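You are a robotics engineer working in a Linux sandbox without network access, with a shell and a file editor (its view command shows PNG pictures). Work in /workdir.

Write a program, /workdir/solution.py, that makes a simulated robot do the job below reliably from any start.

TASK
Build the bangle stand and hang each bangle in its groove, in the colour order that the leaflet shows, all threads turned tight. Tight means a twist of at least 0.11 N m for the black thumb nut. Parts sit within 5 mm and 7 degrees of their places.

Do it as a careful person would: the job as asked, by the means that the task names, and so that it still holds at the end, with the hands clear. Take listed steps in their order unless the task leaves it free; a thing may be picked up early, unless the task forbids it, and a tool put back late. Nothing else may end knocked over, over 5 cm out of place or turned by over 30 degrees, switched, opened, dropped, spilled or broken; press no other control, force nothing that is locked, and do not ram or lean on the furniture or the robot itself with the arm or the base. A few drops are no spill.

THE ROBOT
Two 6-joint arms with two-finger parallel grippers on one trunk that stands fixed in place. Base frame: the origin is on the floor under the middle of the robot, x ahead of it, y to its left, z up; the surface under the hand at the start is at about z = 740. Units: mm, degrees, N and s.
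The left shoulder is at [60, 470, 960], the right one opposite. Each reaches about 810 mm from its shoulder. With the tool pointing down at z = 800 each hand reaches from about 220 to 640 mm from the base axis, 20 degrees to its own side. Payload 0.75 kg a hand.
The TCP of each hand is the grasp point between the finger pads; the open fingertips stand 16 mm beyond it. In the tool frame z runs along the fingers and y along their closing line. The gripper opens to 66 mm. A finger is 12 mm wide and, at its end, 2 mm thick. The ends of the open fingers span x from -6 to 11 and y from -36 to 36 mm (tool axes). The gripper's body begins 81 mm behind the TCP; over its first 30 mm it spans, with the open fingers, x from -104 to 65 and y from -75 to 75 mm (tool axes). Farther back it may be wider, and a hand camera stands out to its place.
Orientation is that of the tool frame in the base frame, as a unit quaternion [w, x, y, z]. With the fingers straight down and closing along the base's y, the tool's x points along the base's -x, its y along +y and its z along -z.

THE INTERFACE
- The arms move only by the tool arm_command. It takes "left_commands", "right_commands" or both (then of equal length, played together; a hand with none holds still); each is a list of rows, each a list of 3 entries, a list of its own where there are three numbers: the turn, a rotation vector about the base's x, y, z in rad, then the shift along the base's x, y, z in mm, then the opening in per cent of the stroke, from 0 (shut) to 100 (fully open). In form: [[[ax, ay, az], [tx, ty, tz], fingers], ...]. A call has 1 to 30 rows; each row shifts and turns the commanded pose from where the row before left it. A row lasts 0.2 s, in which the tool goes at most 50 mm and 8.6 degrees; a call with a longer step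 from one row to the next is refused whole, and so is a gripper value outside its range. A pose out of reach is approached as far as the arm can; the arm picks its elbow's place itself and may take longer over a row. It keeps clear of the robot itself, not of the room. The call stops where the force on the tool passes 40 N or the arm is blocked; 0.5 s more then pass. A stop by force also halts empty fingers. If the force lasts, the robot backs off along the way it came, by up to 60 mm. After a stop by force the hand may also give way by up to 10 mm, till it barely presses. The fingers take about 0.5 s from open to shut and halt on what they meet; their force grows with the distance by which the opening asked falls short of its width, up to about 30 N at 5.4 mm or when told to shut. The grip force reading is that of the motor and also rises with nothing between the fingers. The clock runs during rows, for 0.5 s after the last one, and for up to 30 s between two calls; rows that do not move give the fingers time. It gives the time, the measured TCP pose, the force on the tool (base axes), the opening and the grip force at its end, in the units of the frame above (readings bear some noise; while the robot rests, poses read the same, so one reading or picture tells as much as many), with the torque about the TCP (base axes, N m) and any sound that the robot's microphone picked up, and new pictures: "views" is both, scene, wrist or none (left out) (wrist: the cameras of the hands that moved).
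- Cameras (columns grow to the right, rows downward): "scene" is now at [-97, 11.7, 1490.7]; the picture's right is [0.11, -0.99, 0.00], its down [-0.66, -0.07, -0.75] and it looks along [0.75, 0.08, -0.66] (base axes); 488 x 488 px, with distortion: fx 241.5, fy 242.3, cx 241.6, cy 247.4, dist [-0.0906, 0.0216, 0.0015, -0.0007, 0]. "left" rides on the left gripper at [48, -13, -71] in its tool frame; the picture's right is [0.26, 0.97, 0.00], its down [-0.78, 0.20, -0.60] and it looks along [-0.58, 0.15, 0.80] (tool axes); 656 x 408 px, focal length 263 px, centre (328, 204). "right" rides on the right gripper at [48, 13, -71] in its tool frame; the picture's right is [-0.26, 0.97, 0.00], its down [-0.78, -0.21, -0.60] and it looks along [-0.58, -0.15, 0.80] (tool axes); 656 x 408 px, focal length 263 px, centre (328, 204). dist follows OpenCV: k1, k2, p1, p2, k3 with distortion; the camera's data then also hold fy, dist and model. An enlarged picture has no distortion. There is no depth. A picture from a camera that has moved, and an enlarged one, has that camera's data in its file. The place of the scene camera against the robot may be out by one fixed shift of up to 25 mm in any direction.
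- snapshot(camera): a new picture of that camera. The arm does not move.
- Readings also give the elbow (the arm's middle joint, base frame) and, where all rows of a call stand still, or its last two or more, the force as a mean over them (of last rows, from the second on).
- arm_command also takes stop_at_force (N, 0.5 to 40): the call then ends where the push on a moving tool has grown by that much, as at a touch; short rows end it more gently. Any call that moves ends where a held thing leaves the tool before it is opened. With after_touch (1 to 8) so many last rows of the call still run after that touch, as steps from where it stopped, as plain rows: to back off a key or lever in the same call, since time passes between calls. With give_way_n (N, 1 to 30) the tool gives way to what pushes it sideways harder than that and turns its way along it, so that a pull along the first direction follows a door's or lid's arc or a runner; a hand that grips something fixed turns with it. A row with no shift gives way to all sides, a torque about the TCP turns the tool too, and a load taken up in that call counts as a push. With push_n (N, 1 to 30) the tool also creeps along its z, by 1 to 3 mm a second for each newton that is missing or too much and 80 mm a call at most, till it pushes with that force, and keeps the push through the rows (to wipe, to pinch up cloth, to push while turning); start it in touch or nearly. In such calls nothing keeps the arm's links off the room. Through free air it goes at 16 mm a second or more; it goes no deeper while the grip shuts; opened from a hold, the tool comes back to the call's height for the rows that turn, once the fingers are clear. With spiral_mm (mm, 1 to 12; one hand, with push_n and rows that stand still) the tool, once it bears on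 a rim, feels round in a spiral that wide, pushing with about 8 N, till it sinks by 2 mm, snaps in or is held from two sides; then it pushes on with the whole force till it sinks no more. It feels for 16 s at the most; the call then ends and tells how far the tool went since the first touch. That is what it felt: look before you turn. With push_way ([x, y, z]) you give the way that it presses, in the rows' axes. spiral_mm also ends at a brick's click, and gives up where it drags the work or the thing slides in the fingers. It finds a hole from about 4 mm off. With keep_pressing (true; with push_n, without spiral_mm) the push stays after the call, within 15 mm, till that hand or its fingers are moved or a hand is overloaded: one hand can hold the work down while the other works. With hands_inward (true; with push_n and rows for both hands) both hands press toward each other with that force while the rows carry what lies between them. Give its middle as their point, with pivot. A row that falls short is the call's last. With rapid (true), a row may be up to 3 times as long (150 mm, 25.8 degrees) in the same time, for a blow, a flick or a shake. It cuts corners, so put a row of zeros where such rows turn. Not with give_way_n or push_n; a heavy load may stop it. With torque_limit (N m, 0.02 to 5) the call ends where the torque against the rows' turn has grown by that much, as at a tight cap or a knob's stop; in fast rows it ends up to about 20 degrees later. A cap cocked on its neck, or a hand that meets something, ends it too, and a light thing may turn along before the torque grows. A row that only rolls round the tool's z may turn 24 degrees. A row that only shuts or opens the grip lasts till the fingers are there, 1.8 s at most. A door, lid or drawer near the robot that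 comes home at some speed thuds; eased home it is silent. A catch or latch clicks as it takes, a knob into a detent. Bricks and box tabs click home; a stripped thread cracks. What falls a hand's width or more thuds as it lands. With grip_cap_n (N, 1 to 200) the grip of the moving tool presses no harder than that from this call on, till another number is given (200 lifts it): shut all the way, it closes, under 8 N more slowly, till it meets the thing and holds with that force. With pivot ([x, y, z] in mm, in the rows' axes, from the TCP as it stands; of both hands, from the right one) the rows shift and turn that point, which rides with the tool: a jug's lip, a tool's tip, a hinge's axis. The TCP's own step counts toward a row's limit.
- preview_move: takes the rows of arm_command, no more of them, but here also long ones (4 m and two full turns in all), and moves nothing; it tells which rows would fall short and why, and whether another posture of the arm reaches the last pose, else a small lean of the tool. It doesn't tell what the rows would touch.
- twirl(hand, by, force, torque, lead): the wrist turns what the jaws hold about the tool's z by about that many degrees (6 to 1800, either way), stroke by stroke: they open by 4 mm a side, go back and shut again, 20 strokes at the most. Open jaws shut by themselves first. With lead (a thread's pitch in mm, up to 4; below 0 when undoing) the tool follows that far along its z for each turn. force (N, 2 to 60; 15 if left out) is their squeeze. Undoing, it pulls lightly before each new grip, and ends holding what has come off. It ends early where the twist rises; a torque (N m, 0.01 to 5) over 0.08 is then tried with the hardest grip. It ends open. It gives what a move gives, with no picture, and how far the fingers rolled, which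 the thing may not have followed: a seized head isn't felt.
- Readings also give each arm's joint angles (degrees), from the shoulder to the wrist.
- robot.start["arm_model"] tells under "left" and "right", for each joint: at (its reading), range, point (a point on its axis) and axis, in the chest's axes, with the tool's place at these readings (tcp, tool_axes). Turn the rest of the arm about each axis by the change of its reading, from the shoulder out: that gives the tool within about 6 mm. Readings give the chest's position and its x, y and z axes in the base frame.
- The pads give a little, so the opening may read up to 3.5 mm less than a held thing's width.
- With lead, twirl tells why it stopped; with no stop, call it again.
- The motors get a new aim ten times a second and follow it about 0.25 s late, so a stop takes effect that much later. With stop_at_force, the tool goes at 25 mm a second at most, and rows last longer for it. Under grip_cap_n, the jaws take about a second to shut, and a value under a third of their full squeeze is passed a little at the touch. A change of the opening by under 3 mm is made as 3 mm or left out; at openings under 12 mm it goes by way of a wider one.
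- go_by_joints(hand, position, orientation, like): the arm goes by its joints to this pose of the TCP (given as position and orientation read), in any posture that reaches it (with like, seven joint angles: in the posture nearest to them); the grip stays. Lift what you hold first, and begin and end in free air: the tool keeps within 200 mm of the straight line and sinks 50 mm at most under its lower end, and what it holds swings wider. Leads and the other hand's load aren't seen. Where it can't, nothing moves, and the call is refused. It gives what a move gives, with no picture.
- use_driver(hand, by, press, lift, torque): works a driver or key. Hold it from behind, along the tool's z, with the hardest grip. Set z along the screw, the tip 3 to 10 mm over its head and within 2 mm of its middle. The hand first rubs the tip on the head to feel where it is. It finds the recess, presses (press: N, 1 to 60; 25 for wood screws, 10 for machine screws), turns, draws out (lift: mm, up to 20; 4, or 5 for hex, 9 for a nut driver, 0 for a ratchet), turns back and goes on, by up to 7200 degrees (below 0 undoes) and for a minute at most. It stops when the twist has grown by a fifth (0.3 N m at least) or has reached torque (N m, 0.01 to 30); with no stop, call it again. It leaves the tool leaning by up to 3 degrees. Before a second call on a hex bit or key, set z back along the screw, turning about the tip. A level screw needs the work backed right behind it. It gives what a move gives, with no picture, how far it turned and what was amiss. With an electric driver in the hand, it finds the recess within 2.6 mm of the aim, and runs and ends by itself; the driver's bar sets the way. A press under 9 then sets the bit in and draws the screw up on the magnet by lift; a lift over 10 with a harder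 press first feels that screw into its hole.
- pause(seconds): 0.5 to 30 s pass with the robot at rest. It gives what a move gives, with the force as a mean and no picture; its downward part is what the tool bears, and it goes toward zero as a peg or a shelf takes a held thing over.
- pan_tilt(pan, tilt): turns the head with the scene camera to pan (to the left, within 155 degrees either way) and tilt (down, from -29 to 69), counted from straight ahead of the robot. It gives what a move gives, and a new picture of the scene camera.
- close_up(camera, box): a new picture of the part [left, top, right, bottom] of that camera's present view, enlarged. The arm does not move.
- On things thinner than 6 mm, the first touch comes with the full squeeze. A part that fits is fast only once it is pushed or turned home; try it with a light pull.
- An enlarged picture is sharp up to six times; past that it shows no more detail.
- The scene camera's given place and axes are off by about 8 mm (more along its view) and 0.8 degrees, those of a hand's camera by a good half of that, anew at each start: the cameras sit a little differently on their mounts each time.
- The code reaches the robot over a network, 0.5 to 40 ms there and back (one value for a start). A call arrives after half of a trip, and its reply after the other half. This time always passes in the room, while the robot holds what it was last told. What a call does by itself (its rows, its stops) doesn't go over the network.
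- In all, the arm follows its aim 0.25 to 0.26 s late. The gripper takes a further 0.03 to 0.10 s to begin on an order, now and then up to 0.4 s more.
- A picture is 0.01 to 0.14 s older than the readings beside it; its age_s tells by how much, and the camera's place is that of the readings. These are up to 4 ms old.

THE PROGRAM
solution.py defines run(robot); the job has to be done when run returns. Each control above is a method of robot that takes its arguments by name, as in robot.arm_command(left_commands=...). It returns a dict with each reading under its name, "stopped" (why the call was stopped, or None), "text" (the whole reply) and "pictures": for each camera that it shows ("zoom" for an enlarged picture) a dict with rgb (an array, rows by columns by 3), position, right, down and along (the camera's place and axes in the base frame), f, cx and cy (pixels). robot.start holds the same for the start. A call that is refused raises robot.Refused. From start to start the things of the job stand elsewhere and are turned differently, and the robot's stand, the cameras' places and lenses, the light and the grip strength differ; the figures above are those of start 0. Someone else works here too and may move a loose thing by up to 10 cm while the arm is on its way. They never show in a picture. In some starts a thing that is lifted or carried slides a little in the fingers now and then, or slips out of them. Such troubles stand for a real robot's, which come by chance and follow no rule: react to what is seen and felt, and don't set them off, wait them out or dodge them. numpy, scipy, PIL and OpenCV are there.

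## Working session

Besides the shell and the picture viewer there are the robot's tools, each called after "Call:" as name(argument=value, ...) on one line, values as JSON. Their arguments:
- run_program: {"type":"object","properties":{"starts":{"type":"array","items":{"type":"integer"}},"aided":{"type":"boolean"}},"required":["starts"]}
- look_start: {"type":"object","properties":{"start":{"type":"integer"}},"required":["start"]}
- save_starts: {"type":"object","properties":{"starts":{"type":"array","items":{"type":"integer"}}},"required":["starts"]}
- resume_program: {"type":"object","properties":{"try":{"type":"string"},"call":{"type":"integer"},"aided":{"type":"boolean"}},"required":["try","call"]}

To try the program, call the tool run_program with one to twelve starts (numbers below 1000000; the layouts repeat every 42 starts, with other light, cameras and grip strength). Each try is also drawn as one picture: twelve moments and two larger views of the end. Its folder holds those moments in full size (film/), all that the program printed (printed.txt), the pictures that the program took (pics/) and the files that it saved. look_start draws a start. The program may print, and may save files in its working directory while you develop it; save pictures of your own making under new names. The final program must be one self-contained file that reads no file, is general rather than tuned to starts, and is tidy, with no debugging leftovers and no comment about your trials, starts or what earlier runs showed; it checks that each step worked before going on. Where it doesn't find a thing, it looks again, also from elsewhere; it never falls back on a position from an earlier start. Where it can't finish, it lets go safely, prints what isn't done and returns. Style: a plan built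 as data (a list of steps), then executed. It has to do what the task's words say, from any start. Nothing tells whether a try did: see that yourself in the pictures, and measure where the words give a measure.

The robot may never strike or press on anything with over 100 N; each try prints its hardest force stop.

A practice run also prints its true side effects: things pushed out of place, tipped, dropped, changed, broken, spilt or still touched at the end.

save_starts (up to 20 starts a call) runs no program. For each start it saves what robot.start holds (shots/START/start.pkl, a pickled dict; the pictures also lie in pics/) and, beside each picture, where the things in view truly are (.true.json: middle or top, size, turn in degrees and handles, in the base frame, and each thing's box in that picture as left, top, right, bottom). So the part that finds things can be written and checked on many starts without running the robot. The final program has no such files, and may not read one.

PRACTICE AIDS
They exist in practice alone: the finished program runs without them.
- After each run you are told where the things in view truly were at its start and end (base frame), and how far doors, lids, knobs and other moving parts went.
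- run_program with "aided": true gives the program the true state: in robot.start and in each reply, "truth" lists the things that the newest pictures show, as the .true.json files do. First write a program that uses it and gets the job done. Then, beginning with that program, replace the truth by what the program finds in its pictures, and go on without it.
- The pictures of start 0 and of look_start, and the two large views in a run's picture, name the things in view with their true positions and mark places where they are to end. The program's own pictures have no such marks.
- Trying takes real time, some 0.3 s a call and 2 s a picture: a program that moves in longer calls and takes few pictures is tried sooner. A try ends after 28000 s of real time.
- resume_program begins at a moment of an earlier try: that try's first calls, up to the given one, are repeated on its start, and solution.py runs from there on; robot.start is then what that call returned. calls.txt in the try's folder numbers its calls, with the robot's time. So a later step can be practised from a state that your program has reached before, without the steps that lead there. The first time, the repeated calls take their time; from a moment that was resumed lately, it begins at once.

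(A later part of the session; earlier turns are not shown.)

```bash
cd /workdir; cat src/30_vision.py src/40_parts.py
```

```text
# ------------------------------------------------------------------ vision

def camera_pose(picture):
    u, _, vt = np.linalg.svd(np.array([picture["right"], picture["down"], picture["along"]]).T)
    return frame(u @ vt, picture["position"])


def white_point(rgb):
    pixels = rgb[::4, ::4].reshape(-1, 3).astype(float)
    light = pixels.mean(1)
    plain = (light > 90) & (pixels.max(1) < 250) & (np.ptp(pixels, axis=1) < 0.25 * light)
    return np.median(pixels[plain] / light[plain, None], axis=0) if plain.sum() > 100 else np.ones(3)


class View:
    """A picture without distortion, white balanced, with the place of its camera."""

    def __init__(self, picture, pose, white):
        self.pose, self.f = pose, picture["f"]
        self.centre = np.array([picture["cx"], picture["cy"]]) - 0.5
        self.image = cv2.GaussianBlur((picture["rgb"] / white).astype(np.float32), (0, 0), 0.7)
        self.size = np.array(self.image.shape[1::-1])
        self.blind = np.zeros(self.image.shape[:2], np.uint8)

    @property
    def eye(self):
        return self.pose[:3, 3]

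    def depth(self, points):
        return (np.asarray(points) - self.eye) @ self.pose[:3, 2]

    def project(self, points):
        local = put(inv(self.pose), points)
        return self.centre + self.f * local[..., :2] / np.maximum(local[..., 2:], 1e-3)

    def rays(self, pixels):
        flat = (np.asarray(pixels, float) - self.centre) / self.f
        return np.concatenate([flat, np.ones(flat.shape[:-1] + (1,))], -1) @ self.pose[:3, :3].T

    def at_height(self, pixels, height):
        rays = self.rays(pixels)
        return self.eye + rays * (height - self.eye[2]) / rays[..., 2:]

    def colours(self, pixels):
        grid = pixels.reshape(pixels.shape[0], -1, 2).astype(np.float32)
        out = cv2.remap(self.image, grid[..., 0], grid[..., 1], cv2.INTER_LINEAR, borderMode=cv2.BORDER_REPLICATE)
        return out.reshape(pixels.shape[:-1] + (3,))

    def shows(self, pixels, margin=3):
        inside = ((pixels >= margin) & (pixels <= self.size - 1 - margin)).all(-1)
        index = np.clip(np.round(pixels), 0, self.size - 1).astype(int)
        return inside & (self.blind[index[..., 1], index[..., 0]] == 0)

    def cover(self, shape, pose, grow):
        """Mark as blind what a shape hides."""
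        columns, rows = np.meshgrid(np.arange(1.5, self.size[0], 4), np.arange(1.5, self.size[1], 4))
        ends = put(inv(pose), self.eye + 3000 * self.rays(np.stack([columns, rows], -1)))
        hidden = shape.hides(ends, put(inv(pose), self.eye), grow).astype(np.uint8)
        self.blind |= cv2.resize(hidden, tuple(self.size), interpolation=cv2.INTER_NEAREST)

    def plan(self, pose, half, step):
        """The picture as it falls on the x-y plane of a frame (rows along y), and where it is valid."""
        x, y = np.meshgrid(np.arange(-half[0], half[0] + step / 2, step), np.arange(-half[1], half[1] + step / 2, step))
        points = put(pose, np.stack([x, y, 0 * x], -1))
        pixels = self.project(points)
        return self.colours(pixels), self.shows(pixels) & (self.depth(points) > 1)


def is_wood(colour):
    red, green, blue = np.moveaxis(colour, -1, 0)
    share = (green - blue) / np.maximum(red - blue, 1)
    return (red - blue > 0.2 * (colour.mean(-1) + 15)) & (share > 0.25) & (share < 0.8)


# How an edge looks: the outline of a material, a crease in it, or the lip of a dark hole.
OUTLINE, CREASE, LIP = range(3)


def edge_rows(points, along, outward, kind):
    count = len(points)
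    return np.c_[points, np.broadcast_to(along, (count, 3)), np.broadcast_to(outward, (count, 3)),
                 np.broadcast_to(kind, count)]


def stations(start, end, step):
    count = max(2, int(norm(np.subtract(end, start)) / step))
    return start + np.subtract(end, start) * ((np.arange(count) + 0.5) / count)[:, None]


def facing_edges(rows, eye):
    """Of rows [point, along, normal, normal], the edges that can be seen, as outlines or creases."""
    sight = unit(eye - rows[:, :3])
    one, two = (sight * rows[:, 6:9]).sum(1), (sight * rows[:, 9:12]).sum(1)
    low, high = np.minimum(one, two), np.maximum(one, two)
    keep = (high > 0.04) & ((low < 0) | (low > 0.12))
    return edge_rows(rows[:, :3], rows[:, 3:6], rows[:, 6:9] + rows[:, 9:12], np.where(low > 0, CREASE, OUTLINE))[keep]


def slab(start, way, limit):
    """The stretch of lines start + t * way for which all their components stay under the limit."""
    way = np.where(np.abs(way) < 1e-9, 1e-9, way)
    t = (limit - start) / way
    return np.where(way < 0, t, 0).max(-1).clip(0), np.where(way > 0, t, 1).min(-1).clip(None, 1)


class Block:
    """A solid between two level rectangles, each given as (x from, x to, y from, y to, z)."""

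    def __init__(self, bottom, top, step=3.0, open_ends=()):
        self.corners = np.array([[r[i], r[j], r[4]] for r in (bottom, top)
                                 for i, j in ((0, 2), (1, 2), (1, 3), (0, 3))], float)
        faces = [(0, 1, 2, 3), (4, 5, 6, 7)] + [(i, (i + 1) % 4, (i + 1) % 4 + 4, i + 4) for i in range(4)]
        quads = self.corners[np.array(faces)]
        normals = unit(np.cross(quads[:, 2] - quads[:, 0], quads[:, 3] - quads[:, 1]))
        self.normals = normals * np.sign(((quads.mean(1) - self.corners.mean(0)) * normals).sum(1))[:, None]
        self.limits = (self.normals * quads[:, 0]).sum(1)
        rows = []
        for a, b in combinations(range(6), 2):
            ends = self.corners[sorted(set(faces[a]) & set(faces[b]))]
            if len(ends) and a not in open_ends:
                points = stations(*ends, step)
                rows.append(np.c_[points, np.tile(np.r_[unit(ends[1] - ends[0]), self.normals[a], self.normals[b]],
                                                  (len(points), 1))])
        self.rows = np.vstack(rows)

    def edges(self, eye):
        return facing_edges(self.rows, eye)

    def hides(self, points, ends, grow=-0.15):
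        enter, leave = slab(points @ self.normals.T, (ends - points) @ self.normals.T, self.limits + grow)
        return leave > enter

    def gap(self, points):
        return (points @ self.normals.T - self.limits).max(-1)


def box(length, width, low, high, step=3.0, open_ends=(), x=0.0, y=0.0):
    sides = (x - length / 2, x + length / 2, y - width / 2, y + width / 2)
    return Block(sides + (low,), sides + (high,), step, open_ends)


class Tube:
    """A cylinder along one coordinate axis, with or without a bore."""

    def __init__(self, radius, low, high, bore=0.0, axis=2, step=3.0, rims=True):
        self.radius, self.low, self.high, self.bore, self.step, self.rims = radius, low, high, bore, step, rims
        self.axis = np.eye(3)[axis]
        angles = np.linspace(0, 2 * np.pi, max(12, int(2 * np.pi * radius / step)), endpoint=False)
        out = np.roll(np.c_[0 * angles, np.cos(angles), np.sin(angles)], axis, 1)
        self.rows = np.vstack([np.c_[r * out + z * self.axis, np.cross(self.axis, out), sign * out,
                                     np.tile(end * self.axis, (len(out), 1))]
                               for r, sign in ((radius, 1), (bore, -1)) if r for z, end in ((low, -1), (high, 1))])
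        self.corners = self.rows[:2 * len(out), :3]

    def flat(self, vectors):
        return vectors - (vectors @ self.axis)[..., None] * self.axis

    def edges(self, eye):
        rows, toward = [facing_edges(self.rows, eye)[:None if self.rims else 0]], self.flat(eye)
        if norm(toward) > 1.05 * self.radius:
            for side in (-1, 1):
                out = rot(side * np.arccos(self.radius / norm(toward)) * self.axis) @ unit(toward)
                line = stations(self.low * self.axis, self.high * self.axis, self.step)
                rows.append(edge_rows(line + self.radius * out, self.axis, out, OUTLINE))
        rows = np.vstack(rows)
        return rows[~self.hides(rows[:, :3], eye)] if self.bore else rows

    def hides(self, points, ends, grow=-0.15):
        both, way = np.array([self.axis, -self.axis]).T, ends - points
        enter, leave = slab(points @ both, way @ both, np.array([self.high, -self.low]) + grow)
        start, way = self.flat(points), self.flat(way)
        square = np.maximum((way ** 2).sum(-1), 1e-9)
        middle = -(start * way).sum(-1) / square
        nearest = norm(start + middle[..., None] * way, axis=-1)
        outer, inner = (np.sqrt(np.maximum(r ** 2 - nearest ** 2, 0) / square)
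                        for r in (self.radius + grow, max(self.bore - grow, 0) * (self.bore > 0)))
        enter, leave = np.maximum(enter, middle - outer), np.minimum(leave, middle + outer)
        return (leave > enter) & ((enter < middle - inner) | (leave > middle + inner))

    def gap(self, points):
        along, out = points @ self.axis, norm(self.flat(points), axis=-1)
        return np.max([along - self.high, self.low - along, out - self.radius,
                       self.bore - out if self.bore else out - self.radius], axis=0)


def hole_lips(centre, length, width, step=3.0):
    rows = []
    for along, across, long, wide in ((EX, EY, length, width), (EY, EX, width, length)):
        for side in (-1, 1):
            middle = np.array(centre) + side * across * wide / 2
            rows.append(edge_rows(stations(middle - 0.4 * long * along, middle + 0.4 * long * along, step),
                                  along, -side * across, LIP))
    return np.vstack(rows)


class Shape:
    """Solids of one material. hue is the colour direction in which it stands out, if it has one."""

    def __init__(self, solids, material, hue=None, marks=None, covers=()):
        self.solids, self.material, self.hue, self.marks = solids, material, hue, marks
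        self.all_solids = list(solids) + list(covers)
        self.corners = np.vstack([solid.corners for solid in self.all_solids])

    def edges(self, eye):
        rows = [solid.edges(eye) for solid in self.solids]
        for i, solid in enumerate(self.solids):
            for other in self.all_solids:
                if other is not solid:
                    points = rows[i][:, :3]
                    rows[i] = rows[i][~other.hides(points + 0.4 * unit(eye - points), eye)]
        return np.vstack(rows + ([self.marks(eye)] if self.marks else []))

    def hides(self, points, ends, grow=-0.15):
        return np.any([solid.hides(points, ends, grow) for solid in self.all_solids], axis=0)


def edge_peaks(view, shape, points, along, outward, kind, reach):
    """For each model edge point, the picture edge found along its normal within reach pixels."""
    pixel = view.project(points)
    tangent = unit(view.project(points + 0.1 * along) - pixel)
    normal = tangent[:, ::-1] * [-1, 1]
    normal *= np.where(((view.project(points + 0.1 * outward) - pixel) * normal).sum(1) < 0, -1, 1)[:, None]
    step = 0.5 if reach <= 6 else 1.0
    offsets = np.arange(-reach - 4, reach + 4.01, step)
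    grid = (pixel[:, None, None] + offsets[None, :, None, None] * normal[:, None, None]
            + np.array([-1.5, 0, 1.5])[None, None, :, None] * tangent[:, None, None])
    colour = view.colours(grid).mean(2)

    def beside(values, pixels):
        return np.roll(values, -int(pixels / step), axis=1)

    drop = beside(colour, -1) - beside(colour, 1)
    inner, outer = beside(colour, -3), beside(colour, 3)
    own, other = shape.material(inner), shape.material(outer)
    if shape.hue is None:
        outline, apart = 0.5 * norm(drop, axis=-1), ~other
    else:
        outline, apart = drop @ shape.hue, outer @ shape.hue < 0.5 * (inner @ shape.hue)
    kind = kind[:, None]
    strength = np.choose(kind, [outline, 0.5 * np.abs(drop.mean(-1)), 0.5 * drop.mean(-1)])
    fits = own & np.choose(kind, [apart, other, outer.mean(-1) < 0.75 * inner.mean(-1)])
    peak = (strength >= beside(strength, step)) & (strength > beside(strength, -step)) & (strength > 3)
    score = np.where(peak & fits & (np.abs(offsets) <= reach),
                     np.minimum(strength, 25) * np.exp(-0.5 * (offsets / reach) ** 2), 0)
    row, best = np.arange(len(points)), score.argmax(1)
    before, here, after = (strength[row, best + i] for i in (-1, 0, 1))
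    fine = np.clip(0.5 * (before - after) / np.minimum(before - 2 * here + after, -1e-6), -1, 1)
    found = pixel + (offsets[best] + step * fine)[:, None] * normal
    return found, normal, (score[row, best] > 0) & view.shows(found)


def visible_edges(shape, pose, view, others, margin):
    rows = shape.edges(put(inv(pose), view.eye))
    points = put(pose, rows[:, :3])
    keep = (view.depth(points) > 20) & view.shows(view.project(points), -margin)
    beyond = points + 600 * unit(points - view.eye)
    for other, place in others:
        back = inv(place)
        keep &= ~other.hides(put(back, points + 2 * unit(view.eye - points)), put(back, view.eye), 0.7)
        if other.material is shape.material:
            rows[other.hides(put(back, points), put(back, beyond)) & (rows[:, 9] == OUTLINE), 9] = CREASE
    return rows[keep]


class Fit:
    """The pose of a shape that best matches its edges in some views, given a prior.

    The prior is the covariance of the twist about a point. others are (shape, pose) pairs in the way.
    """

    def __init__(self, shape, pose, views, prior, about=None, reaches=(16, 8, 4, 3), others=()):
        about = pose[:3, 3] if about is None else about
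        prior, motion = np.linalg.inv(prior), np.eye(4)
        for reach in reaches:
            now, seen = motion @ pose, []
            for view in views:
                rows = visible_edges(shape, now, view, others, reach - 6)
                if len(rows):
                    turn = now[:3, :3].T
                    found, normal, good = edge_peaks(view, shape, put(now, rows[:, :3]), rows[:, 3:6] @ turn,
                                                     rows[:, 6:9] @ turn, rows[:, 9].astype(int), reach)
                    seen.append((view, rows[good], found[good], normal[good], (rows[:, 9] == OUTLINE).sum()))
            for step in range(6):
                centre, scale = put(motion, about), max(0.5, 0.5 * reach * 0.65 ** step)
                info, push = np.zeros((6, 6)), -prior @ twist(motion, about)
                self.count, hits, wanted = 0, 0, 0
                for view, rows, found, normal, outlines in seen:
                    points = put(motion @ pose, rows[:, :3])
                    local = put(inv(view.pose), points)
                    miss = ((found - view.project(points)) * normal).sum(1)
                    slope = np.c_[normal, -(normal * local[:, :2]).sum(1) / local[:, 2]] * view.f / local[:, 2:]
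                    slope = slope @ view.pose[:3, :3].T
                    slope = np.c_[np.cross(points - centre, slope), slope]
                    weight = np.where(rows[:, 9] == LIP, 0.3, 1) / (1 + (miss / scale) ** 2) ** 2 / max(1, scale) ** 2
                    info += slope.T @ (slope * weight[:, None])
                    push += slope.T @ (weight * miss)
                    close = np.abs(miss) < 1.5
                    self.count += close.sum()
                    hits, wanted = hits + (close & (rows[:, 9] == OUTLINE)).sum(), wanted + outlines
                change = np.linalg.solve(info + prior, push)
                motion = frame(None, change[3:]) @ turn_about(centre, change[:3]) @ motion
        self.pose, self.info, self.seen = motion @ pose, info, seen
        self.share = hits / max(wanted, 1)
        self.cov = np.linalg.inv(info + prior)


def outline_mask(shape, pose, view, shrink=1.0):
    mask = np.zeros((view.size[::-1] / shrink).astype(int), np.uint8)
    for solid in shape.solids:
        pixels = np.clip(view.project(put(pose, solid.corners)) / shrink, -3000, 3000)
        cv2.fillConvexPoly(mask, cv2.convexHull(np.round(pixels * 8).astype(np.int32)), 1, shift=3)
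    return mask


def slide_onto(shape, pose, view, reach):
    """The pose swung about the camera so that the shape covers most of its material, within reach pixels."""
    shrink = max(1.0, reach / 20)
    mask = outline_mask(shape, pose, view, shrink)
    size = mask.shape[::-1]
    template = 2.0 * mask - cv2.dilate(mask, np.ones((11, 11), np.uint8))
    score = np.where(shape.material(view.image), 1.0, np.where(view.image.mean(-1) > 60, -1.0, 0)) * (view.blind == 0)
    pad = int(reach / shrink)
    score = np.pad(cv2.resize(score, size, interpolation=cv2.INTER_AREA), pad)
    match = cv2.matchTemplate(score.astype(np.float32), template.astype(np.float32), cv2.TM_CCORR)
    match *= 1 - 0.03 * (np.mgrid[-1:1:match.shape[0] * 1j, -1:1:match.shape[1] * 1j] ** 2).sum(0)
    moved = (np.array(cv2.minMaxLoc(match)[3]) - pad) * shrink
    middle = np.argwhere(mask).mean(0)[::-1] * shrink if mask.any() else view.centre
    return turn_about(view.eye, np.cross(unit(view.rays(middle)), unit(view.rays(middle + moved)))) @ pose



# ------------------------------------------------------------------- parts

TABLE, TRAY_FLOOR, FOOT_TOP = 740.0, 748.0, 764.0
WOOD_HUE, DARK_HUE = np.array([1.0, 0.0, -1.0]), np.full(3, -0.5)
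FINGERTIP = 16.0

# The foot's frame: the middle of its top face, x from the sign's slot toward the tall post's hole.
HOLE_X = {"short": -64.0, "middling": 16.0, "tall": 96.0}
SLOT_X = -105.0
FOOT_LIPS = np.vstack([hole_lips([x, 0, -1.2], 16.4, 16.4) for x in HOLE_X.values()])
FOOT = Shape([box(240, 160, -21, 0, 4.0)], is_wood, WOOD_HUE, lambda eye: FOOT_LIPS)

# A post's frame: the middle of its lower end. Above its shoulder come the tenon and the stud.
POST_LENGTH = {"short": 102.0, "middling": 152.0, "tall": 202.0}
TENON, STUD = 30.0, 14.0
POSTS = {size: Shape([box(16, 16, 0, length - STUD - TENON),
                      box(10, 10, length - STUD - TENON, length - STUD - 1.2, 2.0)], is_wood, WOOD_HUE,
                     covers=[Tube(3, length - STUD - 1.2, length)]) for size, length in POST_LENGTH.items()}

# A roll's frame: the middle of its hub, y along the roll, z along the hub's hole.
ROLL_HALF = {"long": 105.0, "short": 67.0}
HUB_LIPS = np.vstack([hole_lips([0, 0, side * 14.8], 10.4, 10.4, 2.0) for side in (1, -1)])
ROLLS = {size: Shape([box(32, 32, -16, 16, 2.0)], is_wood, WOOD_HUE,
                     lambda eye: HUB_LIPS[HUB_LIPS[:, 2] * unit(eye)[2] > 6],
                     [Tube(15, 16, half, axis=1), Tube(15, -half, -16, axis=1)]) for size, half in ROLL_HALF.items()}


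def is_dark(colour):
    return colour.max(-1) < 75


def finger(side, width, reach):
    """The last stretch of a finger, in the tool's frame."""
    inner = side * width / 2
    return Block((-2.35 - 0.32 * reach, 7.75 + 0.2 * reach, inner + side * 0.083 * reach,
                  inner + side * (1.6 + 0.435 * reach), FINGERTIP - reach),
                 (-2.35, 7.75, inner, inner + side * 1.6, FINGERTIP), reach / 16, open_ends=[0])


def gripper(width):
    roots = [Block((-24, 28, side * (width / 2 + 4), side * (width / 2 + 28), -81),
                   (-18, 25, side * (width / 2 + 3), side * (width / 2 + 22), -24), 8.0) for side in (-1, 1)]
    return Shape([finger(side, width, 56) for side in (-1, 1)] + roots, is_dark)


# A nut's frame: the middle of its knurled head, z away from its collar.
NUT = Shape([Tube(10.8, -5, 5, step=1.5), Tube(7.5, -9, -5, step=1.5)], is_dark, DARK_HUE)
```

```bash
cd /workdir; cat src/50_robot.py src/60_bench.py
```

```text
# --------------------------------------------------------- arms and cameras

STICK = rad([0.27, 0.62, 0.3, 0.15, 0.12, 0.3])      # the lag that it takes to move each joint
SAG = rad([0, -0.18, -0.07, -0.8, -1.2, 0])          # the lag that each N m of gravity adds
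STILL = [[0.0, 0.0, 0.0], [0.0, 0.0, 0.0]]
FULL_OPENING = 66.0


def limited(info, noise):
    """The information that is left of a measurement once noise of this covariance is added."""
    return info @ np.linalg.inv(np.eye(len(info)) + noise @ info)


def window(camera, pose, points, margin):
    """The box of a camera's plain picture that holds these points, in the picture's own proportions."""
    local = put(inv(pose), points)
    flat = local[:, :2] / np.maximum(local[:, 2:], 1)
    k1, k2 = camera.get("dist", (0, 0))[:2]
    r2 = np.minimum((flat ** 2).sum(1, keepdims=True), 2)
    pixels = camera["f"] * flat * (1 + k1 * r2 + k2 * r2 ** 2) + [camera["cx"], camera["cy"]]
    size = np.array(camera["rgb"].shape[1::-1], float)
    low, high = np.clip(pixels.min(0), 0, size), np.clip(pixels.max(0), 0, size)
    pad = 2 * margin * camera["f"] / max(np.median(local[:, 2]), 30)
    half = size / 2 * np.clip(((high - low + pad) / size).max(), 1 / 6, 1)
    middle = np.clip((low + high) / 2, half, size - half)
    return [float(v) for v in np.r_[middle - half, middle + half]]


class Head:
    """The scene camera. It stays still and fixes the frame in which all places are told."""

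    def __init__(self, robot):
        self.robot, self.camera = robot, robot.start["pictures"]["scene"]
        self.pose, self.white = camera_pose(self.camera), white_point(self.camera["rgb"])

    def look(self, points, margin=25.0):
        reply = self.robot.close_up(camera="scene", box=window(self.camera, self.pose, points, margin))
        return View(reply["pictures"]["zoom"], self.pose, self.white)


class Arm:
    """One arm with its camera. Poses are true ones: the readings, corrected by what the camera has shown."""

    def __init__(self, robot, hand):
        self.robot, self.hand = robot, hand
        self.error, self.error_cov, self.sights = NO_ERROR.copy(), np.diag(ERROR_SD ** 2), []
        self.camera = robot.start["pictures"][hand]
        self.white = white_point(self.camera["rgb"])
        self.opening, self.lean, self.bias = FULL_OPENING, np.zeros(6), np.zeros(6)
        self.read(robot.start)
        self.mount = frame((inv(self.reading) @ camera_pose(self.camera))[:3, :3], [47.8, 12.8 * SIDE[hand], -70.7])
        self.camera_offset = camera_pose(self.camera)[:3, 3] - (self.reading @ self.mount)[:3, 3]
        self.command = self.reading

    def read(self, reply):
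        self.reply = reply
        w, x, y, z = reply[self.hand + "_orientation"]
        self.q = rad(np.delete(reply[self.hand + "_joint angles"], 2))
        told = frame(Rotation.from_quat([x, y, z, w]).as_matrix(), reply[self.hand + "_position"])
        self.reading = frame(blend(told, links(self.hand, self.q)[-1], 0.5)[:3, :3], told[:3, 3])
        self.width = reply[self.hand + "_width"]
        self.force = np.array(reply[self.hand + "_contact_force"])

    def corrected(self, q, reading, error=None):
        error = self.error if error is None else error
        return true_links(self.hand, q, error)[-1] @ inv(links(self.hand, q)[-1]) @ reading

    @property
    def pose(self):
        return self.corrected(self.q, self.reading)

    @property
    def shoulder(self):
        return SHOULDER[self.hand] + self.error[6:9]

    def true_mount(self, error=None):
        error = self.error if error is None else error
        return self.mount @ frame(rot(error[19:22]), error[22:25])

    def joints_for(self, pose):
        """The readings at which the tool truly is at this pose; None if it cannot get there."""
        reading = pose @ inv(self.corrected(self.q, self.reading)) @ self.reading
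        reading[:3, 3] = pose[:3, 3] - self.error[6:9] - 10 * unit(pose[:3, 3] - self.shoulder)
        for _ in range(4):
            q = solve_joints(self.hand, reading)
            if q is None:
                return None
            reading = reading @ inv(true_links(self.hand, q, self.error)[-1]) @ pose
        return solve_joints(self.hand, reading)

    def reaches(self, pose):
        return within_range(self.joints_for(pose))

    # The camera

    def look(self, points=None, margin=15.0):
        if points is None:
            picture = self.robot.snapshot(camera=self.hand)["pictures"][self.hand]
        else:
            box = window(self.camera, self.pose @ self.true_mount(), points, margin)
            picture = self.robot.close_up(camera=self.hand, box=box)["pictures"]["zoom"]
        reading = frame(None, -self.camera_offset) @ camera_pose(picture) @ inv(self.mount)
        view = View(picture, self.corrected(self.q, reading) @ self.true_mount(), self.white)
        view.reading = (self.q, reading)
        view.cover(gripper(self.width), view.pose @ inv(self.true_mount()), 2.0)
        return view

    def sight_fingers(self):
        """Learn how the camera sits on the hand from views of the fingertips against a light ground."""
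        for opening in (30, FULL_OPENING):
            width = self.grip(opening)
            view = self.look(put(self.pose, [[3, -width / 2, 12], [3, width / 2, 12]]), 14)
            view.pose, view.blind[:] = self.true_mount(), 0
            tips = Shape([finger(side, width, 18) for side in (-1, 1)], is_dark, DARK_HUE)
            start = slide_onto(tips, np.eye(4), view, 90)
            fit = Fit(tips, start, [view], spread(0.5, 5), view.eye, (24, 12, 6, 3))
            if fit.share > 0.5:
                self.sights.append((None, None, inv(fit.pose) @ view.pose, limited(fit.info, spread(0.15, 0.15))))
                self.calibrate()

    def camera_slopes(self, q, reading, error):
        """The camera's pose (in the tool's frame, if q is None) and its twist for a unit of each error."""
        if q is None:
            camera = self.true_mount(error)
            return camera, np.c_[np.zeros((6, 19)), np.kron(np.eye(2), camera[:3, :3])]
        camera = self.corrected(q, reading, error) @ self.true_mount(error)
        frames, eye = true_links(self.hand, q, error), camera[:3, 3]
        axes, points = joint_axes(self.hand, frames)
        joints = np.c_[axes, np.cross(axes, eye - points)]
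        base = np.c_[np.eye(3), np.cross(np.eye(3), eye - frames[0][:3, 3])]
        slides = [np.r_[0, 0, 0, way] for way in (EX, EY, EZ, frames[1][:3, 2], frames[2][:3, 2], frames[4][:3, 2])]
        sags = joints[1:] * gravity_torque(self.hand, q)[1:, None]
        return camera, np.vstack([joints, slides[:3], base[:2], slides[3:], sags,
                                  np.kron(np.eye(2), camera[:3, :3].T)]).T

    def sight(self, view, shape, pose, others=()):
        """Learn the arm's errors from a view of a shape whose pose is known. Returns whether it was seen."""
        noise = spread(0.06, 0.35)
        _, slopes = self.camera_slopes(*view.reading, self.error)
        prior = slopes @ self.error_cov @ slopes.T + noise
        doubt = view.f * np.sqrt(np.trace(prior[:3, :3]) + np.trace(prior[3:, 3:]) / 200 ** 2)
        start = slide_onto(shape, pose, view, min(90, 2.5 * doubt)) if doubt > 6 else pose
        fit = Fit(shape, start, [view], 2 * prior, view.eye, (24, 12, 6, 4, 3) if doubt > 6 else (10, 5, 3), others)
        if fit.count < 60 or fit.share < 0.45:
            return False
        view.pose = pose @ inv(fit.pose) @ view.pose
        turn = np.kron(np.eye(2), (pose @ inv(fit.pose))[:3, :3])
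        info = turn @ fit.info @ turn.T
        self.sights.append((*view.reading, view.pose, limited(info, noise)))
        self.calibrate()
        return True

    def calibrate(self):
        for _ in range(3):
            total, push = np.diag(ERROR_SD ** -2), -self.error / ERROR_SD ** 2
            for q, reading, measured, info in self.sights:
                camera, slopes = self.camera_slopes(q, reading, self.error)
                miss = twist(measured @ inv(camera), camera[:3, 3])
                weight = info / max(1.0, np.sqrt(abs(miss @ info @ miss) / 16))
                total, push = total + slopes.T @ weight @ slopes, push + slopes.T @ weight @ miss
            self.error = self.error + np.linalg.solve(total, push)
        self.error_cov = np.linalg.inv(total)

    # Motion

    def aim(self, q, lean):
        """The command that brings the soft joints to rest at q, each pulled the way that lean says."""
        return links(self.hand, q + SAG * gravity_torque(self.hand, q) + self.bias + STICK * lean)[-1]

    def lag(self):
        aimed = solve_joints(self.hand, self.command)
        return np.zeros(6) if aimed is None else aimed - self.q - SAG * gravity_torque(self.hand, self.q)

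    def row_to(self, command):
        row = [rotvec(command @ inv(self.command)).tolist(), (command[:3, 3] - self.command[:3, 3]).tolist()]
        self.command = command
        return row

    def send(self, rows, free=True, **options):
        """Run rows of [turn, shift] with the present opening. Returns why they were stopped, or None."""
        before, share = self.q, 100 * self.opening / FULL_OPENING
        for first in range(0, len(rows), 30):
            commands = [row + [share] for row in rows[first:first + 30]]
            self.read(self.robot.arm_command(**{self.hand + "_commands": commands}, **options))
            if self.reply["stopped"] or "push_n" in options:
                self.command = self.aim(self.q, 0)
                return self.reply["stopped"]
        if free:
            moved = np.abs(self.q - before) > rad(0.15)
            self.bias += 0.6 * moved * (self.lag() - STICK * self.lean - self.bias)
        return None

    def path_through(self, poses, step=30.0, turn_step=6.5):
        """Joint angles along straight lines; where a line leaves the arm's reach, the joints turn evenly instead."""
        path, here = [self.q], self.pose
        for pose in poses:
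            gap = twist(pose @ inv(here), here[:3, 3])
            count = int(max(norm(gap[3:]) / step, deg(norm(gap[:3])) / turn_step)) + 1
            leg = [self.joints_for(blend(here, pose, i / count)) for i in range(1, count + 1)]
            if leg[-1] is None:
                raise Trouble(f"the {self.hand} arm cannot reach {pose[:3, 3].round()}")
            if not all(within_range(q) for q in leg[:-1]) or np.abs(np.diff([path[-1]] + leg, axis=0)).max() > rad(25):
                leg = list(np.linspace(path[-1], leg[-1], count + 1)[1:])
            path, here = path + leg, pose
        return path

    def rows_along(self, path):
        rows = []
        for behind, ahead in zip(path, path[1:]):
            self.lean = np.clip((ahead - behind) / rad(0.12), -1, 1)
            start, command = self.command, self.aim(ahead, self.lean)
            gap = twist(command @ inv(start), start[:3, 3])
            parts = int(max(norm(gap[3:]) / 49, deg(norm(gap[:3])) / 8.5)) + 1
            rows += [self.row_to(blend(start, command, k / parts)) for k in range(1, parts + 1)]
        return rows

    def move(self, *poses, step=30.0, turn_step=6.5, free=True):
        stopped = self.send(self.rows_along(self.path_through(poses, step, turn_step)), free)
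        if stopped:
            raise Trouble(f"the {self.hand} arm was stopped: {stopped}")

    def jump(self, pose):
        """Go by the joints; this also tells exactly what the command is."""
        self.bias[:] = 0
        self.command = self.aim(self.joints_for(pose), 0)
        x, y, z, w = Rotation.from_matrix(self.command[:3, :3]).as_quat()
        self.read(self.robot.go_by_joints(hand=self.hand, position=self.command[:3, 3].tolist(),
                                          orientation=[w, x, y, z]))

    def settle(self, pose, point=None, within=0.8, turn_within=0.8, tries=8, weights=(1, 1, 1)):
        """Nudge the sticking joints till a point that rides with the tool is where it is at this pose."""
        local = np.zeros(3) if point is None else put(inv(pose), point)
        for attempt in range(tries + 1):
            here = self.pose
            miss = twist(pose @ inv(here), put(here, local))
            good = norm(miss[3:] * weights) < within and deg(norm(miss[:3])) < turn_within
            if good or attempt == tries:
                return good
            axes, points = joint_axes(self.hand, true_links(self.hand, self.q, self.error))
            slopes = np.c_[axes, np.cross(axes, put(here, local) - points)].T
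            scale = np.r_[np.full(3, 1 / rad(turn_within)), np.array(weights) / within * 1.5]
            slopes, miss, best = slopes * scale[:, None], miss * scale, (np.inf, None)
            for choice in range(1, 64):
                used = (choice >> np.arange(6)) & 1 == 1
                change = np.zeros(6)
                change[used] = np.linalg.solve(slopes[:, used].T @ slopes[:, used] + np.eye(used.sum()) / rad(3) ** 2,
                                               slopes[:, used].T @ miss)
                cost = norm(slopes @ change - miss) ** 2 + norm(slopes[:, used] * rad(0.1)) ** 2
                best = min(best, (cost, change), key=lambda item: item[0])
            change, before = best[1], self.q
            self.lean = np.sign(change)
            self.send([self.row_to(self.aim(self.q + change, self.lean))])
            self.bias += (np.abs(self.q - before) < rad(0.05)) * np.clip(change, -rad(0.15), rad(0.15))

    def grip(self, opening, force=None):
        self.opening = float(np.clip(opening, 0, FULL_OPENING))
        self.send([STILL], free=False, **({} if force is None else {"grip_cap_n": force}))
        return self.width


# --------------------------------------------------------------- the bench

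PARK = {"left": tool_pose([290, 440, 1060]), "right": tool_pose([290, -430, 1060])}
ON_TABLE = spread([0.02, 0.02, 6], [15, 15, 0.05])


def best_match(score, template, angles):
    """Where and at which angle a template fits a map best: (match, pixel, angle)."""
    middle, best = (template.shape[1] / 2 - 0.5, template.shape[0] / 2 - 0.5), (-np.inf,)
    for angle in angles:
        turned = cv2.warpAffine(template, cv2.getRotationMatrix2D(middle, -angle, 1), template.shape[::-1])
        _, top, _, pixel = cv2.minMaxLoc(cv2.filter2D(score, -1, turned, borderType=cv2.BORDER_CONSTANT))
        best = max(best, (top / np.abs(template).sum(), pixel, angle))
    return best


def plate_template(half, band, step):
    reach = int((norm(half) + band) / step) + 1
    y, x = np.abs(np.mgrid[-reach:reach + 1, -reach:reach + 1] * step)
    beyond = np.maximum(x - half[0], y - half[1])
    return np.where(beyond < 0, 1.0, np.where(beyond < band, -1.0, 0.0)).astype(np.float32)


class Bench:
    """The robot and what it knows of the things on the table."""

    def __init__(self, robot):
        self.robot, self.head = robot, Head(robot)
        self.left, self.right = Arm(robot, "left"), Arm(robot, "right")
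        self.foot, self.placed = None, {}

    def overview(self):
        view = self.head.look(np.array([[x, y, TABLE] for x in (250, 750) for y in (-520, 520)]), 0)
        return view

    def search_foot(self):
        """The foot's rough pose, from a view of the whole table."""
        half, step, middle = np.array([330, 400]), 4.0, np.array([500, 0, FOOT_TOP - 6])
        colour, valid = self.overview().plan(level(middle), half, step)
        score = (np.where(is_wood(colour), 1.0, -1.0) * valid).astype(np.float32)
        match, pixel, angle = best_match(score, plate_template([122, 82], 24, step), range(0, 180, 4))
        if match < 0.4:
            raise Trouble("the foot is not in sight")
        return level(np.r_[middle[:2] - half + step * np.array(pixel), FOOT_TOP], angle)

    def slot_forward(self, pose, view):
        """Of the two ways round that the foot can lie, the one with the holes where it is dark."""
        spots = [[x, 0, 0] for x in HOLE_X.values()] + [[SLOT_X, y, 0] for y in (-24, 0, 24)]
        options = [pose, pose @ level([0, 0, 0], 180)]
        return min(options, key=lambda p: view.colours(view.project(put(p, spots))).mean())

    def fix_head(self):
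        """Find the foot, and correct the head's height and tilt so that it lies level on the table."""
        rough = self.search_foot()
        view = self.head.look(put(rough, FOOT.corners), 30)
        pose = slide_onto(FOOT, rough, view, 30)
        pose = Fit(FOOT, pose, [view], spread([1, 1, 4], 20), reaches=(24, 12, 6)).pose
        fit = Fit(FOOT, self.slot_forward(pose, view), [view], spread([1, 1, 4], 20), reaches=(8, 4, 3, 3))
        if fit.share < 0.7:
            raise Trouble("the foot is not seen clearly")
        upright = turn_about(view.eye, np.cross(fit.pose[:3, 2], EZ))
        correction = shift(z=FOOT_TOP - (upright @ fit.pose)[2, 3]) @ upright
        self.head.pose = correction @ self.head.pose
        self.foot = level((correction @ fit.pose)[:3, 3], yaw_of((correction @ fit.pose)[:3, 0]))

    def calibration_poses(self, arm):
        """Poses in which the hand camera sees the foot, with the joints as different as may be."""
        toward = yaw_of(self.foot[:3, 3] - arm.shoulder)
        for swing, tilt, height in ((0, 0, 1010), (-65, 12, 960), (-50, -22, 930), (0, 30, 900),
                                    (55, -20, 960), (70, 20, 990), (20, -10, 900)):
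            for extra in range(0, 200, 10):
                pose = tool_pose([0, 0, height], toward + swing, tilt)
                eye, sight = put(pose, arm.mount[:3, 3]), pose[:3, :3] @ unit([-0.33, 0, 1])
                pose[:2, 3] = (self.foot[:3, 3] - eye - sight * (FOOT_TOP - eye[2]) / sight[2]
                               - extra * heading(toward))[:2]
                if arm.reaches(frame(None, 15 * heading(toward)) @ pose):
                    yield pose
                    break

    def calibrate(self, arm):
        for pose in self.calibration_poses(arm):
            arm.move(pose)
            if not arm.sights:
                arm.sight_fingers()
            arm.sight(arm.look(), FOOT, self.foot)
        if len(arm.sights) < 6:
            raise Trouble(f"the {arm.hand} camera does not see the foot")
```

```bash
cd /workdir; cat dev/lib.py dev/rec.py dev/exp.py dev/io_.py; cat solution.py; cat /tmp/mont.py
```

```text
"dev: the library as a module"
import glob
for _f in sorted(glob.glob('/workdir/src/*.py')): exec(compile(open(_f).read(),_f,'exec'))
np.set_printoptions(precision=2,suppress=True,linewidth=170)
def draw(view,items=(),fit=None,sc=1,others=()):
    im=cv2.resize(np.clip(view.image,0,255).astype(np.uint8)[...,::-1],None,fx=sc,fy=sc,interpolation=cv2.INTER_CUBIC)
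    def dot(u,c):
        u=(u+.5)*sc-.5
        if np.abs(u).max()<5000: cv2.circle(im,(int(round(u[0]*8)),int(round(u[1]*8))),5,c,-1,cv2.LINE_AA,3)
    for shape,pose in items:
        for r in visible_edges(shape,pose,view,others,0): dot(view.project(put(pose,r[:3])),(0,0,255))
    if fit is not None:
        for s in fit.seen:
            if s[0] is view:
                for u in s[2]: dot(u,(0,255,0))
    return im
def montage(ims,n,out='/tmp/m.png',sc=1):
    H=max(i.shape[0] for i in ims);W=max(i.shape[1] for i in ims);o=np.zeros(((len(ims)+n-1)//n*H,n*W,3),np.uint8)
    for k,i in enumerate(ims): o[k//n*H:k//n*H+i.shape[0],k%n*W:k%n*W+i.shape[1]]=i
    cv2.imwrite(out,o if sc==1 else cv2.resize(o,None,fx=sc,fy=sc,interpolation=cv2.INTER_AREA))
def grid(view,pose,half,step,tick=5,gain=1.):
    c,ok=view.plan(pose,half,step);im=np.ascontiguousarray(np.clip(c*ok[...,None]*gain,0,255).astype(np.uint8)[...,::-1])
    ov=im.copy()
    for x in np.arange(-(half[0]//tick)*tick,half[0],tick):
        u=int(round((x+half[0])/step));cv2.line(ov,(u,0),(u,im.shape[0]),(0,255,0) if x else (0,0,255),1)
        if x%(2*tick)==0:cv2.putText(im,'%d'%x,(u+1,10),0,.35,(255,255,255),1)
    for y in np.arange(-(half[1]//tick)*tick,half[1],tick):
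        u=int(round((y+half[1])/step));cv2.line(ov,(0,u),(im.shape[1],u),(0,255,0) if y else (0,0,255),1)
        if y%(2*tick)==0:cv2.putText(im,'%d'%y,(0,u-1),0,.35,(255,255,255),1)
    return cv2.addWeighted(im,.75,ov,.25,0)
def tri(*pairs):
    A=np.zeros((3,3));b=np.zeros(3)
    for v,u in pairs:
        d=unit(v.rays(u));P=np.eye(3)-np.outer(d,d);A+=P;b+=P@v.eye
    return np.linalg.solve(A,b)
def truth(s):
    import json
    return json.load(open(glob.glob(f'/workdir/shots/{s%42}/pics/*scene*.true.json')[0]))['things']
import pickle,numpy as np,io
def statics():
    import lib
    out={}
    def walk(n,o,d):
        if type(o).__name__ in('Shape','Kind'):
            out[n]=o
            if type(o).__name__=='Kind': walk(n+'.shape',o.shape,d)
        elif isinstance(o,dict) and d<2:
            for k,v in o.items(): walk(f'{n}[{k}]',v,d+1)
    for n,o in vars(lib).items():
        if n.isupper(): walk(n,o,0)
    return out
class Rec:
    "logs every call"
    def __init__(s,robot):
        s._r=robot;s.log=[('start',{},s._strip(robot.start))];s.start=robot.start;s.Refused=robot.Refused;s.base=0
    def _strip(s,r):
        o={k:v for k,v in r.items() if k!='pictures'}
        o['pictures']={c:{k:v for k,v in p.items() if k!='rgb'} for c,p in r.get('pictures',{}).items()}
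        return o
    def __getattr__(s,n):
        f=getattr(s._r,n)
        def g(**k):
            r=f(**k);s.log.append((n,k,s._strip(r)));return r
        return g
    def save(s): pickle.dump(s.log,open('log.pkl','wb'))
    def calls(s): return s.base+len(s.log)-1
    def mark(s,name,obj):
        names={id(o):n for n,o in statics().items()}
        class P(pickle.Pickler):
            def persistent_id(_,o): return 'robot' if o is s else names.get(id(o))
        P(open(f'mark_{name}.pkl','wb')).dump((s.calls(),obj));print('mark',name,'call',s.calls())
    def load(s,path):
        class U(pickle.Unpickler):
            def persistent_load(_,i): return s if i=='robot' else statics()[i]
        s.base,obj=U(open('/workdir/runs/'+path,'rb')).load();return obj
import sys,pickle; sys.path.insert(0,'/workdir/dev')
from lib import *
from rec import Rec
def runner(main):
    def run(robot):
        rb=Rec(robot)
        try: main(rb)
        finally: rb.save()
    return run
def save(n,v,items=(),fit=None): cv2.imwrite(n+'.png',draw(v,items,fit))
def show(t,T): print(t,T[:3,3],deg(rotvec(T)))
def extra(a): 
    t=a.reply['text'];return ' | '.join(l for l in t.split('\n') if not l.startswith(('t:','left_','right_','chest','head','left joints','right joints')))[:400]
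def watch(b,a,n,sh,held,goal,others=(),use=(0,1,2),prior=None):
    o=b.right if a is b.left else b.left
    P=a.pose@held;pts=put(P,sh.corners);vs=[]
    if 0 in use: vs.append(a.look(pts,10))
    if 1 in use: vs.append(o.look(pts,25));vs[-1].cover(gripper(a.width),a.pose,1.5)
    if 2 in use: vs.append(b.head.look(pts));vs[-1].cover(gripper(a.width),a.pose,1.5)
    f=Fit(sh,P,vs,spread(2,2) if prior is None else prior,others=others);cv2.imwrite(n+'.png',np.hstack([draw(v,[(sh,f.pose)],f)[:408] for v in vs]))
    show(n+' in hand change',inv(P)@f.pose);show('   rel goal',inv(goal)@f.pose);print('   ',f.share,f.count)
    pickle.dump((vs,P,a.pose,goal),open(n+'.pkl','wb'));return inv(a.pose)@f.pose
def resync(rb,b):
    for a in(b.left,b.right): a.read(rb.start);a.jump(a.pose)
def pick(a,T,opening,force=200,back=40):
    a.grip(opening);a.move(T@shift(z=-back),T@shift(z=-10));a.settle(T@shift(z=-10),within=1.2,turn_within=1.5);a.move(T,step=5);a.settle(T,within=1.5,turn_within=1.5,tries=3);show('miss',inv(T)@a.pose)
    print('width',a.grip(0,force),a.reply[a.hand+'_gripper_force'])
import json,pickle,glob,os,numpy as np,cv2
def loadpic(f):
    p=json.load(open(f[:-4]+'.json'))
    p={k:(np.array(v) if isinstance(v,list) else v) for k,v in p.items()}
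    p['rgb']=cv2.imread(f)[...,::-1].copy();p['file']=f
    return p
def loadrun(d):
    L=pickle.load(open(d+'/log.pkl','rb'))
    files=sorted(glob.glob(d+'/pics/*.png'),key=lambda f:int(os.path.basename(f).split('_')[0]))
    by={}
    for f in files: by.setdefault(f[:-4].split('_')[-1],[]).append(f)
    for n,k,r in L:
        for c,p in r['pictures'].items():
            if by.get(c): p['file']=by[c].pop(0)
    return L
def rgb(p):
    if 'rgb' not in p: p['rgb']=cv2.imread(p['file'])[...,::-1].copy()
    return p
import sys; sys.path.insert(0,'/workdir/dev')
from exp import *
def main(rb):
    b,O,held,goal=rb.load('018_start0/mark_nut.pkl');L,R=b.left,b.right;sh=NUT
    def st(t): P=inv(goal)@R.pose@held;print(t,P[:3,3],deg(rotvec(P)),R.force,R.reply['right_moment'],R.width,extra(R))
    k=[0]
    def pic():
        v=L.look(put(goal,[[0,0,-8]]),22);v.image*=1.5;save('p%d'%k[0],v);k[0]+=1
    print(R.settle(shift(z=2)@goal@inv(held),goal[:3,3],within=.8,turn_within=1.2,weights=(1,1,.3)));st('settled');pic()
    R.move(shift(z=-4)@goal@inv(held),step=2,free=False);st('down');pic()
    R.send([STILL]*8,push_n=4,push_way=[0,0,-1]);st('push');pic()
    def turn(a,**o):
        n=int(abs(a)/7)+1;P=(R.pose@held)[:3,3]
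        path=R.path_through([turn_about(P,rad(a*i/n)*EZ)@R.pose for i in range(1,n+1)],turn_step=8)
        R.send(R.rows_along(path),free=False,**o)
    turn(-40,push_n=4,push_way=[0,0,-1]);st('turn');pic()
    rb.mark('on',(b,O,held,goal))
    for i in range(4):
        R.grip(34);st('open');
        if i==0: pic()
        turn(90);R.grip(0);st('shut');turn(-90,push_n=3,push_way=[0,0,-1]);st('turn')
    R.grip(34);pic()
run=runner(main)
import sys,cv2,numpy as np
out=sys.argv[1]; n=int(sys.argv[2]); sc=float(sys.argv[3]); fs=sys.argv[4:]
ims=[cv2.imread(f) for f in fs]
ims=[cv2.resize(i,None,fx=sc,fy=sc,interpolation=cv2.INTER_CUBIC if sc>1 else cv2.INTER_AREA) for i in ims]
H=max(i.shape[0] for i in ims);W=max(i.shape[1] for i in ims)
R=(len(ims)+n-1)//n
o=np.zeros((R*H,n*W,3),np.uint8)
for k,i in enumerate(ims):
    cv2.putText(i,fs[k].split('/')[-1][:-4],(3,14),0,0.45,(0,255,255),1)
    o[k//n*H:k//n*H+i.shape[0],k%n*W:k%n*W+i.shape[1]]=i
cv2.imwrite(out,o)
```

View /workdir/start0/pics/000_scene.png

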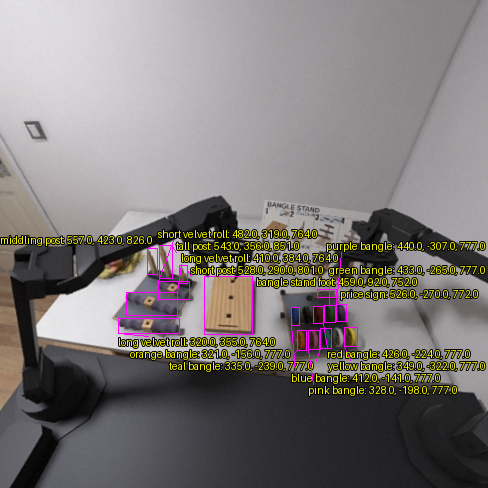

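```bash
cd /workdir; ls runs runs/019_start0 runs/019_start0/pics | head -80; cat runs/019_start0/printed.txt; cat runs/019_start0/calls.txt | tail -40
```

```text
runs:
004_start0
005_start6
006_start1
006_start10
006_start14
006_start17
006_start18
006_start2
006_start21
006_start24
006_start29
006_start36
006_start4
006_start7
007_start0
008_start0
008_start9
009_start0
010_start0
011_start0
012_start0
013_start0
014_start0
015_start0
016_start0
017_start0
018_start0
019_start0

runs/019_start0:
calls.txt
film
film.png
log.pkl
mark_on.pkl
p0.png
p1.png
p2.png
p3.png
p4.png
p5.png
pics
printed.txt
solution.py

runs/019_start0/pics:
179_zoom.json
179_zoom.png
181_zoom.json
181_zoom.png
183_zoom.json
183_zoom.png
185_zoom.json
185_zoom.png
187_zoom.json
187_zoom.png
190_zoom.json
190_zoom.png
210_zoom.json
210_zoom.png
True
settled [0.64 0.18 3.13] [0.24 0.27 0.2 ] [-0.2  0.3 -0.1] [-0.02, 0.04, -0.03] 20.4 
down [ 1.51 -1.25  1.  ] [ 0.04 -0.02 -0.28] [0.8 0.5 1.6] [-0.04, 0.03, 0.06] 20.4 
push [ 3.9  -0.8   0.87] [ 0.23 -0.92 -0.31] [1.7 2.8 5. ] [0.01, -0.02, 0.04] 20.4 
turn [ 0.71 -1.81  0.89] [  0.33  -0.34 -40.31] [-1.  -5.5  4.8] [0.02, 0.01, 0.04] 20.4 
mark on call 156
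open [-2.76 -0.78 -8.89] [ -0.36   0.8  -40.65] [-3.  -5.8  0.6] [0.0, -0.03, 0.02] 34.2 
shut [ -3.8    7.62 -13.6 ] [-1.25 -0.21 49.47] [-3.4 -2.8  4.4] [0.04, 0.07, 0.01] 4.2 
turn [ -0.32   0.46 -14.38] [ -1.22   0.7  -41.34] [ 1.7 -3.3  4.8] [0.1, 0.03, 0.06] 4.2 heard: thud
open [ -0.63   2.33 -13.99] [ -1.25   0.44 -41.37] [1.6 1.9 8.1] [0.02, 0.06, 0.0] 33.9 
shut [ -4.38  15.7  -14.52] [-1.84 -1.34 49.08] [-4.4 -3.8  7.5] [-0.04, 0.13, -0.05] 16.2 
turn [ -1.48   6.47 -12.26] [ -2.75  -0.05 -41.86] [ 4.5 -3.5  4.9] [0.0, -0.01, 0.11] 0.0 
open [ -4.69  19.87 -12.44] [ -2.65   0.14 -40.97] [ 3.5 -1.9  4.1] [-0.07, -0.06, 0.16] 33.9 
shut [-15.68  48.28 -26.51] [-3.11 -0.71 50.81] [-0.8 -0.9  0.6] [-0.02, -0.02, -0.05] 0.0 
turn [-29.23  74.58 -82.7 ] [ -2.83   3.97 -37.57] [-2.6 -7.1  1.8] [0.02, -0.02, 0.02] 0.0 
open [-29.02  74.   -82.4 ] [ -2.96   3.83 -37.79] [-1.6 -5.8  1.5] [0.03, 0.04, 0.08] 33.9 
shut [-29.17  76.74 -86.2 ] [-4.12  0.42 52.24] [-0.9 -0.5  0.1] [-0.05, 0.01, -0.04] 0.0 
turn [-24.65  75.18 -85.96] [ -2.5    1.95 -37.96] [-0.1 -3.9  4.3] [0.0, 0.02, 0.07] 0.0 
136 164.6 s arm_command
137 165.5 s arm_command
138 166.4 s arm_command
139 167.2 s arm_command
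140 168.3 s arm_command
141 169.0 s arm_command
142 169.8 s arm_command
143 170.5 s arm_command
144 171.4 s arm_command
145 175.4 s arm_command
146 178.2 s arm_command
147 178.3 s close_up
148 178.3 s close_up
149 179.1 s arm_command
150 179.1 s close_up
151 180.5 s arm_command
152 180.5 s close_up
153 182.7 s arm_command
154 182.7 s close_up
155 184.5 s arm_command
156 184.5 s close_up
157 185.5 s arm_command
158 185.5 s close_up
159 188.8 s arm_command
160 190.2 s arm_command
161 193.3 s arm_command
162 194.2 s arm_command
163 197.4 s arm_command
164 202.9 s arm_command
165 206.1 s arm_command
166 207.0 s arm_command
167 210.2 s arm_command
168 211.1 s arm_command
169 214.3 s arm_command
170 215.2 s arm_command
171 218.5 s arm_command
172 219.4 s arm_command
173 222.6 s arm_command
174 223.5 s arm_command
175 223.5 s close_up
```

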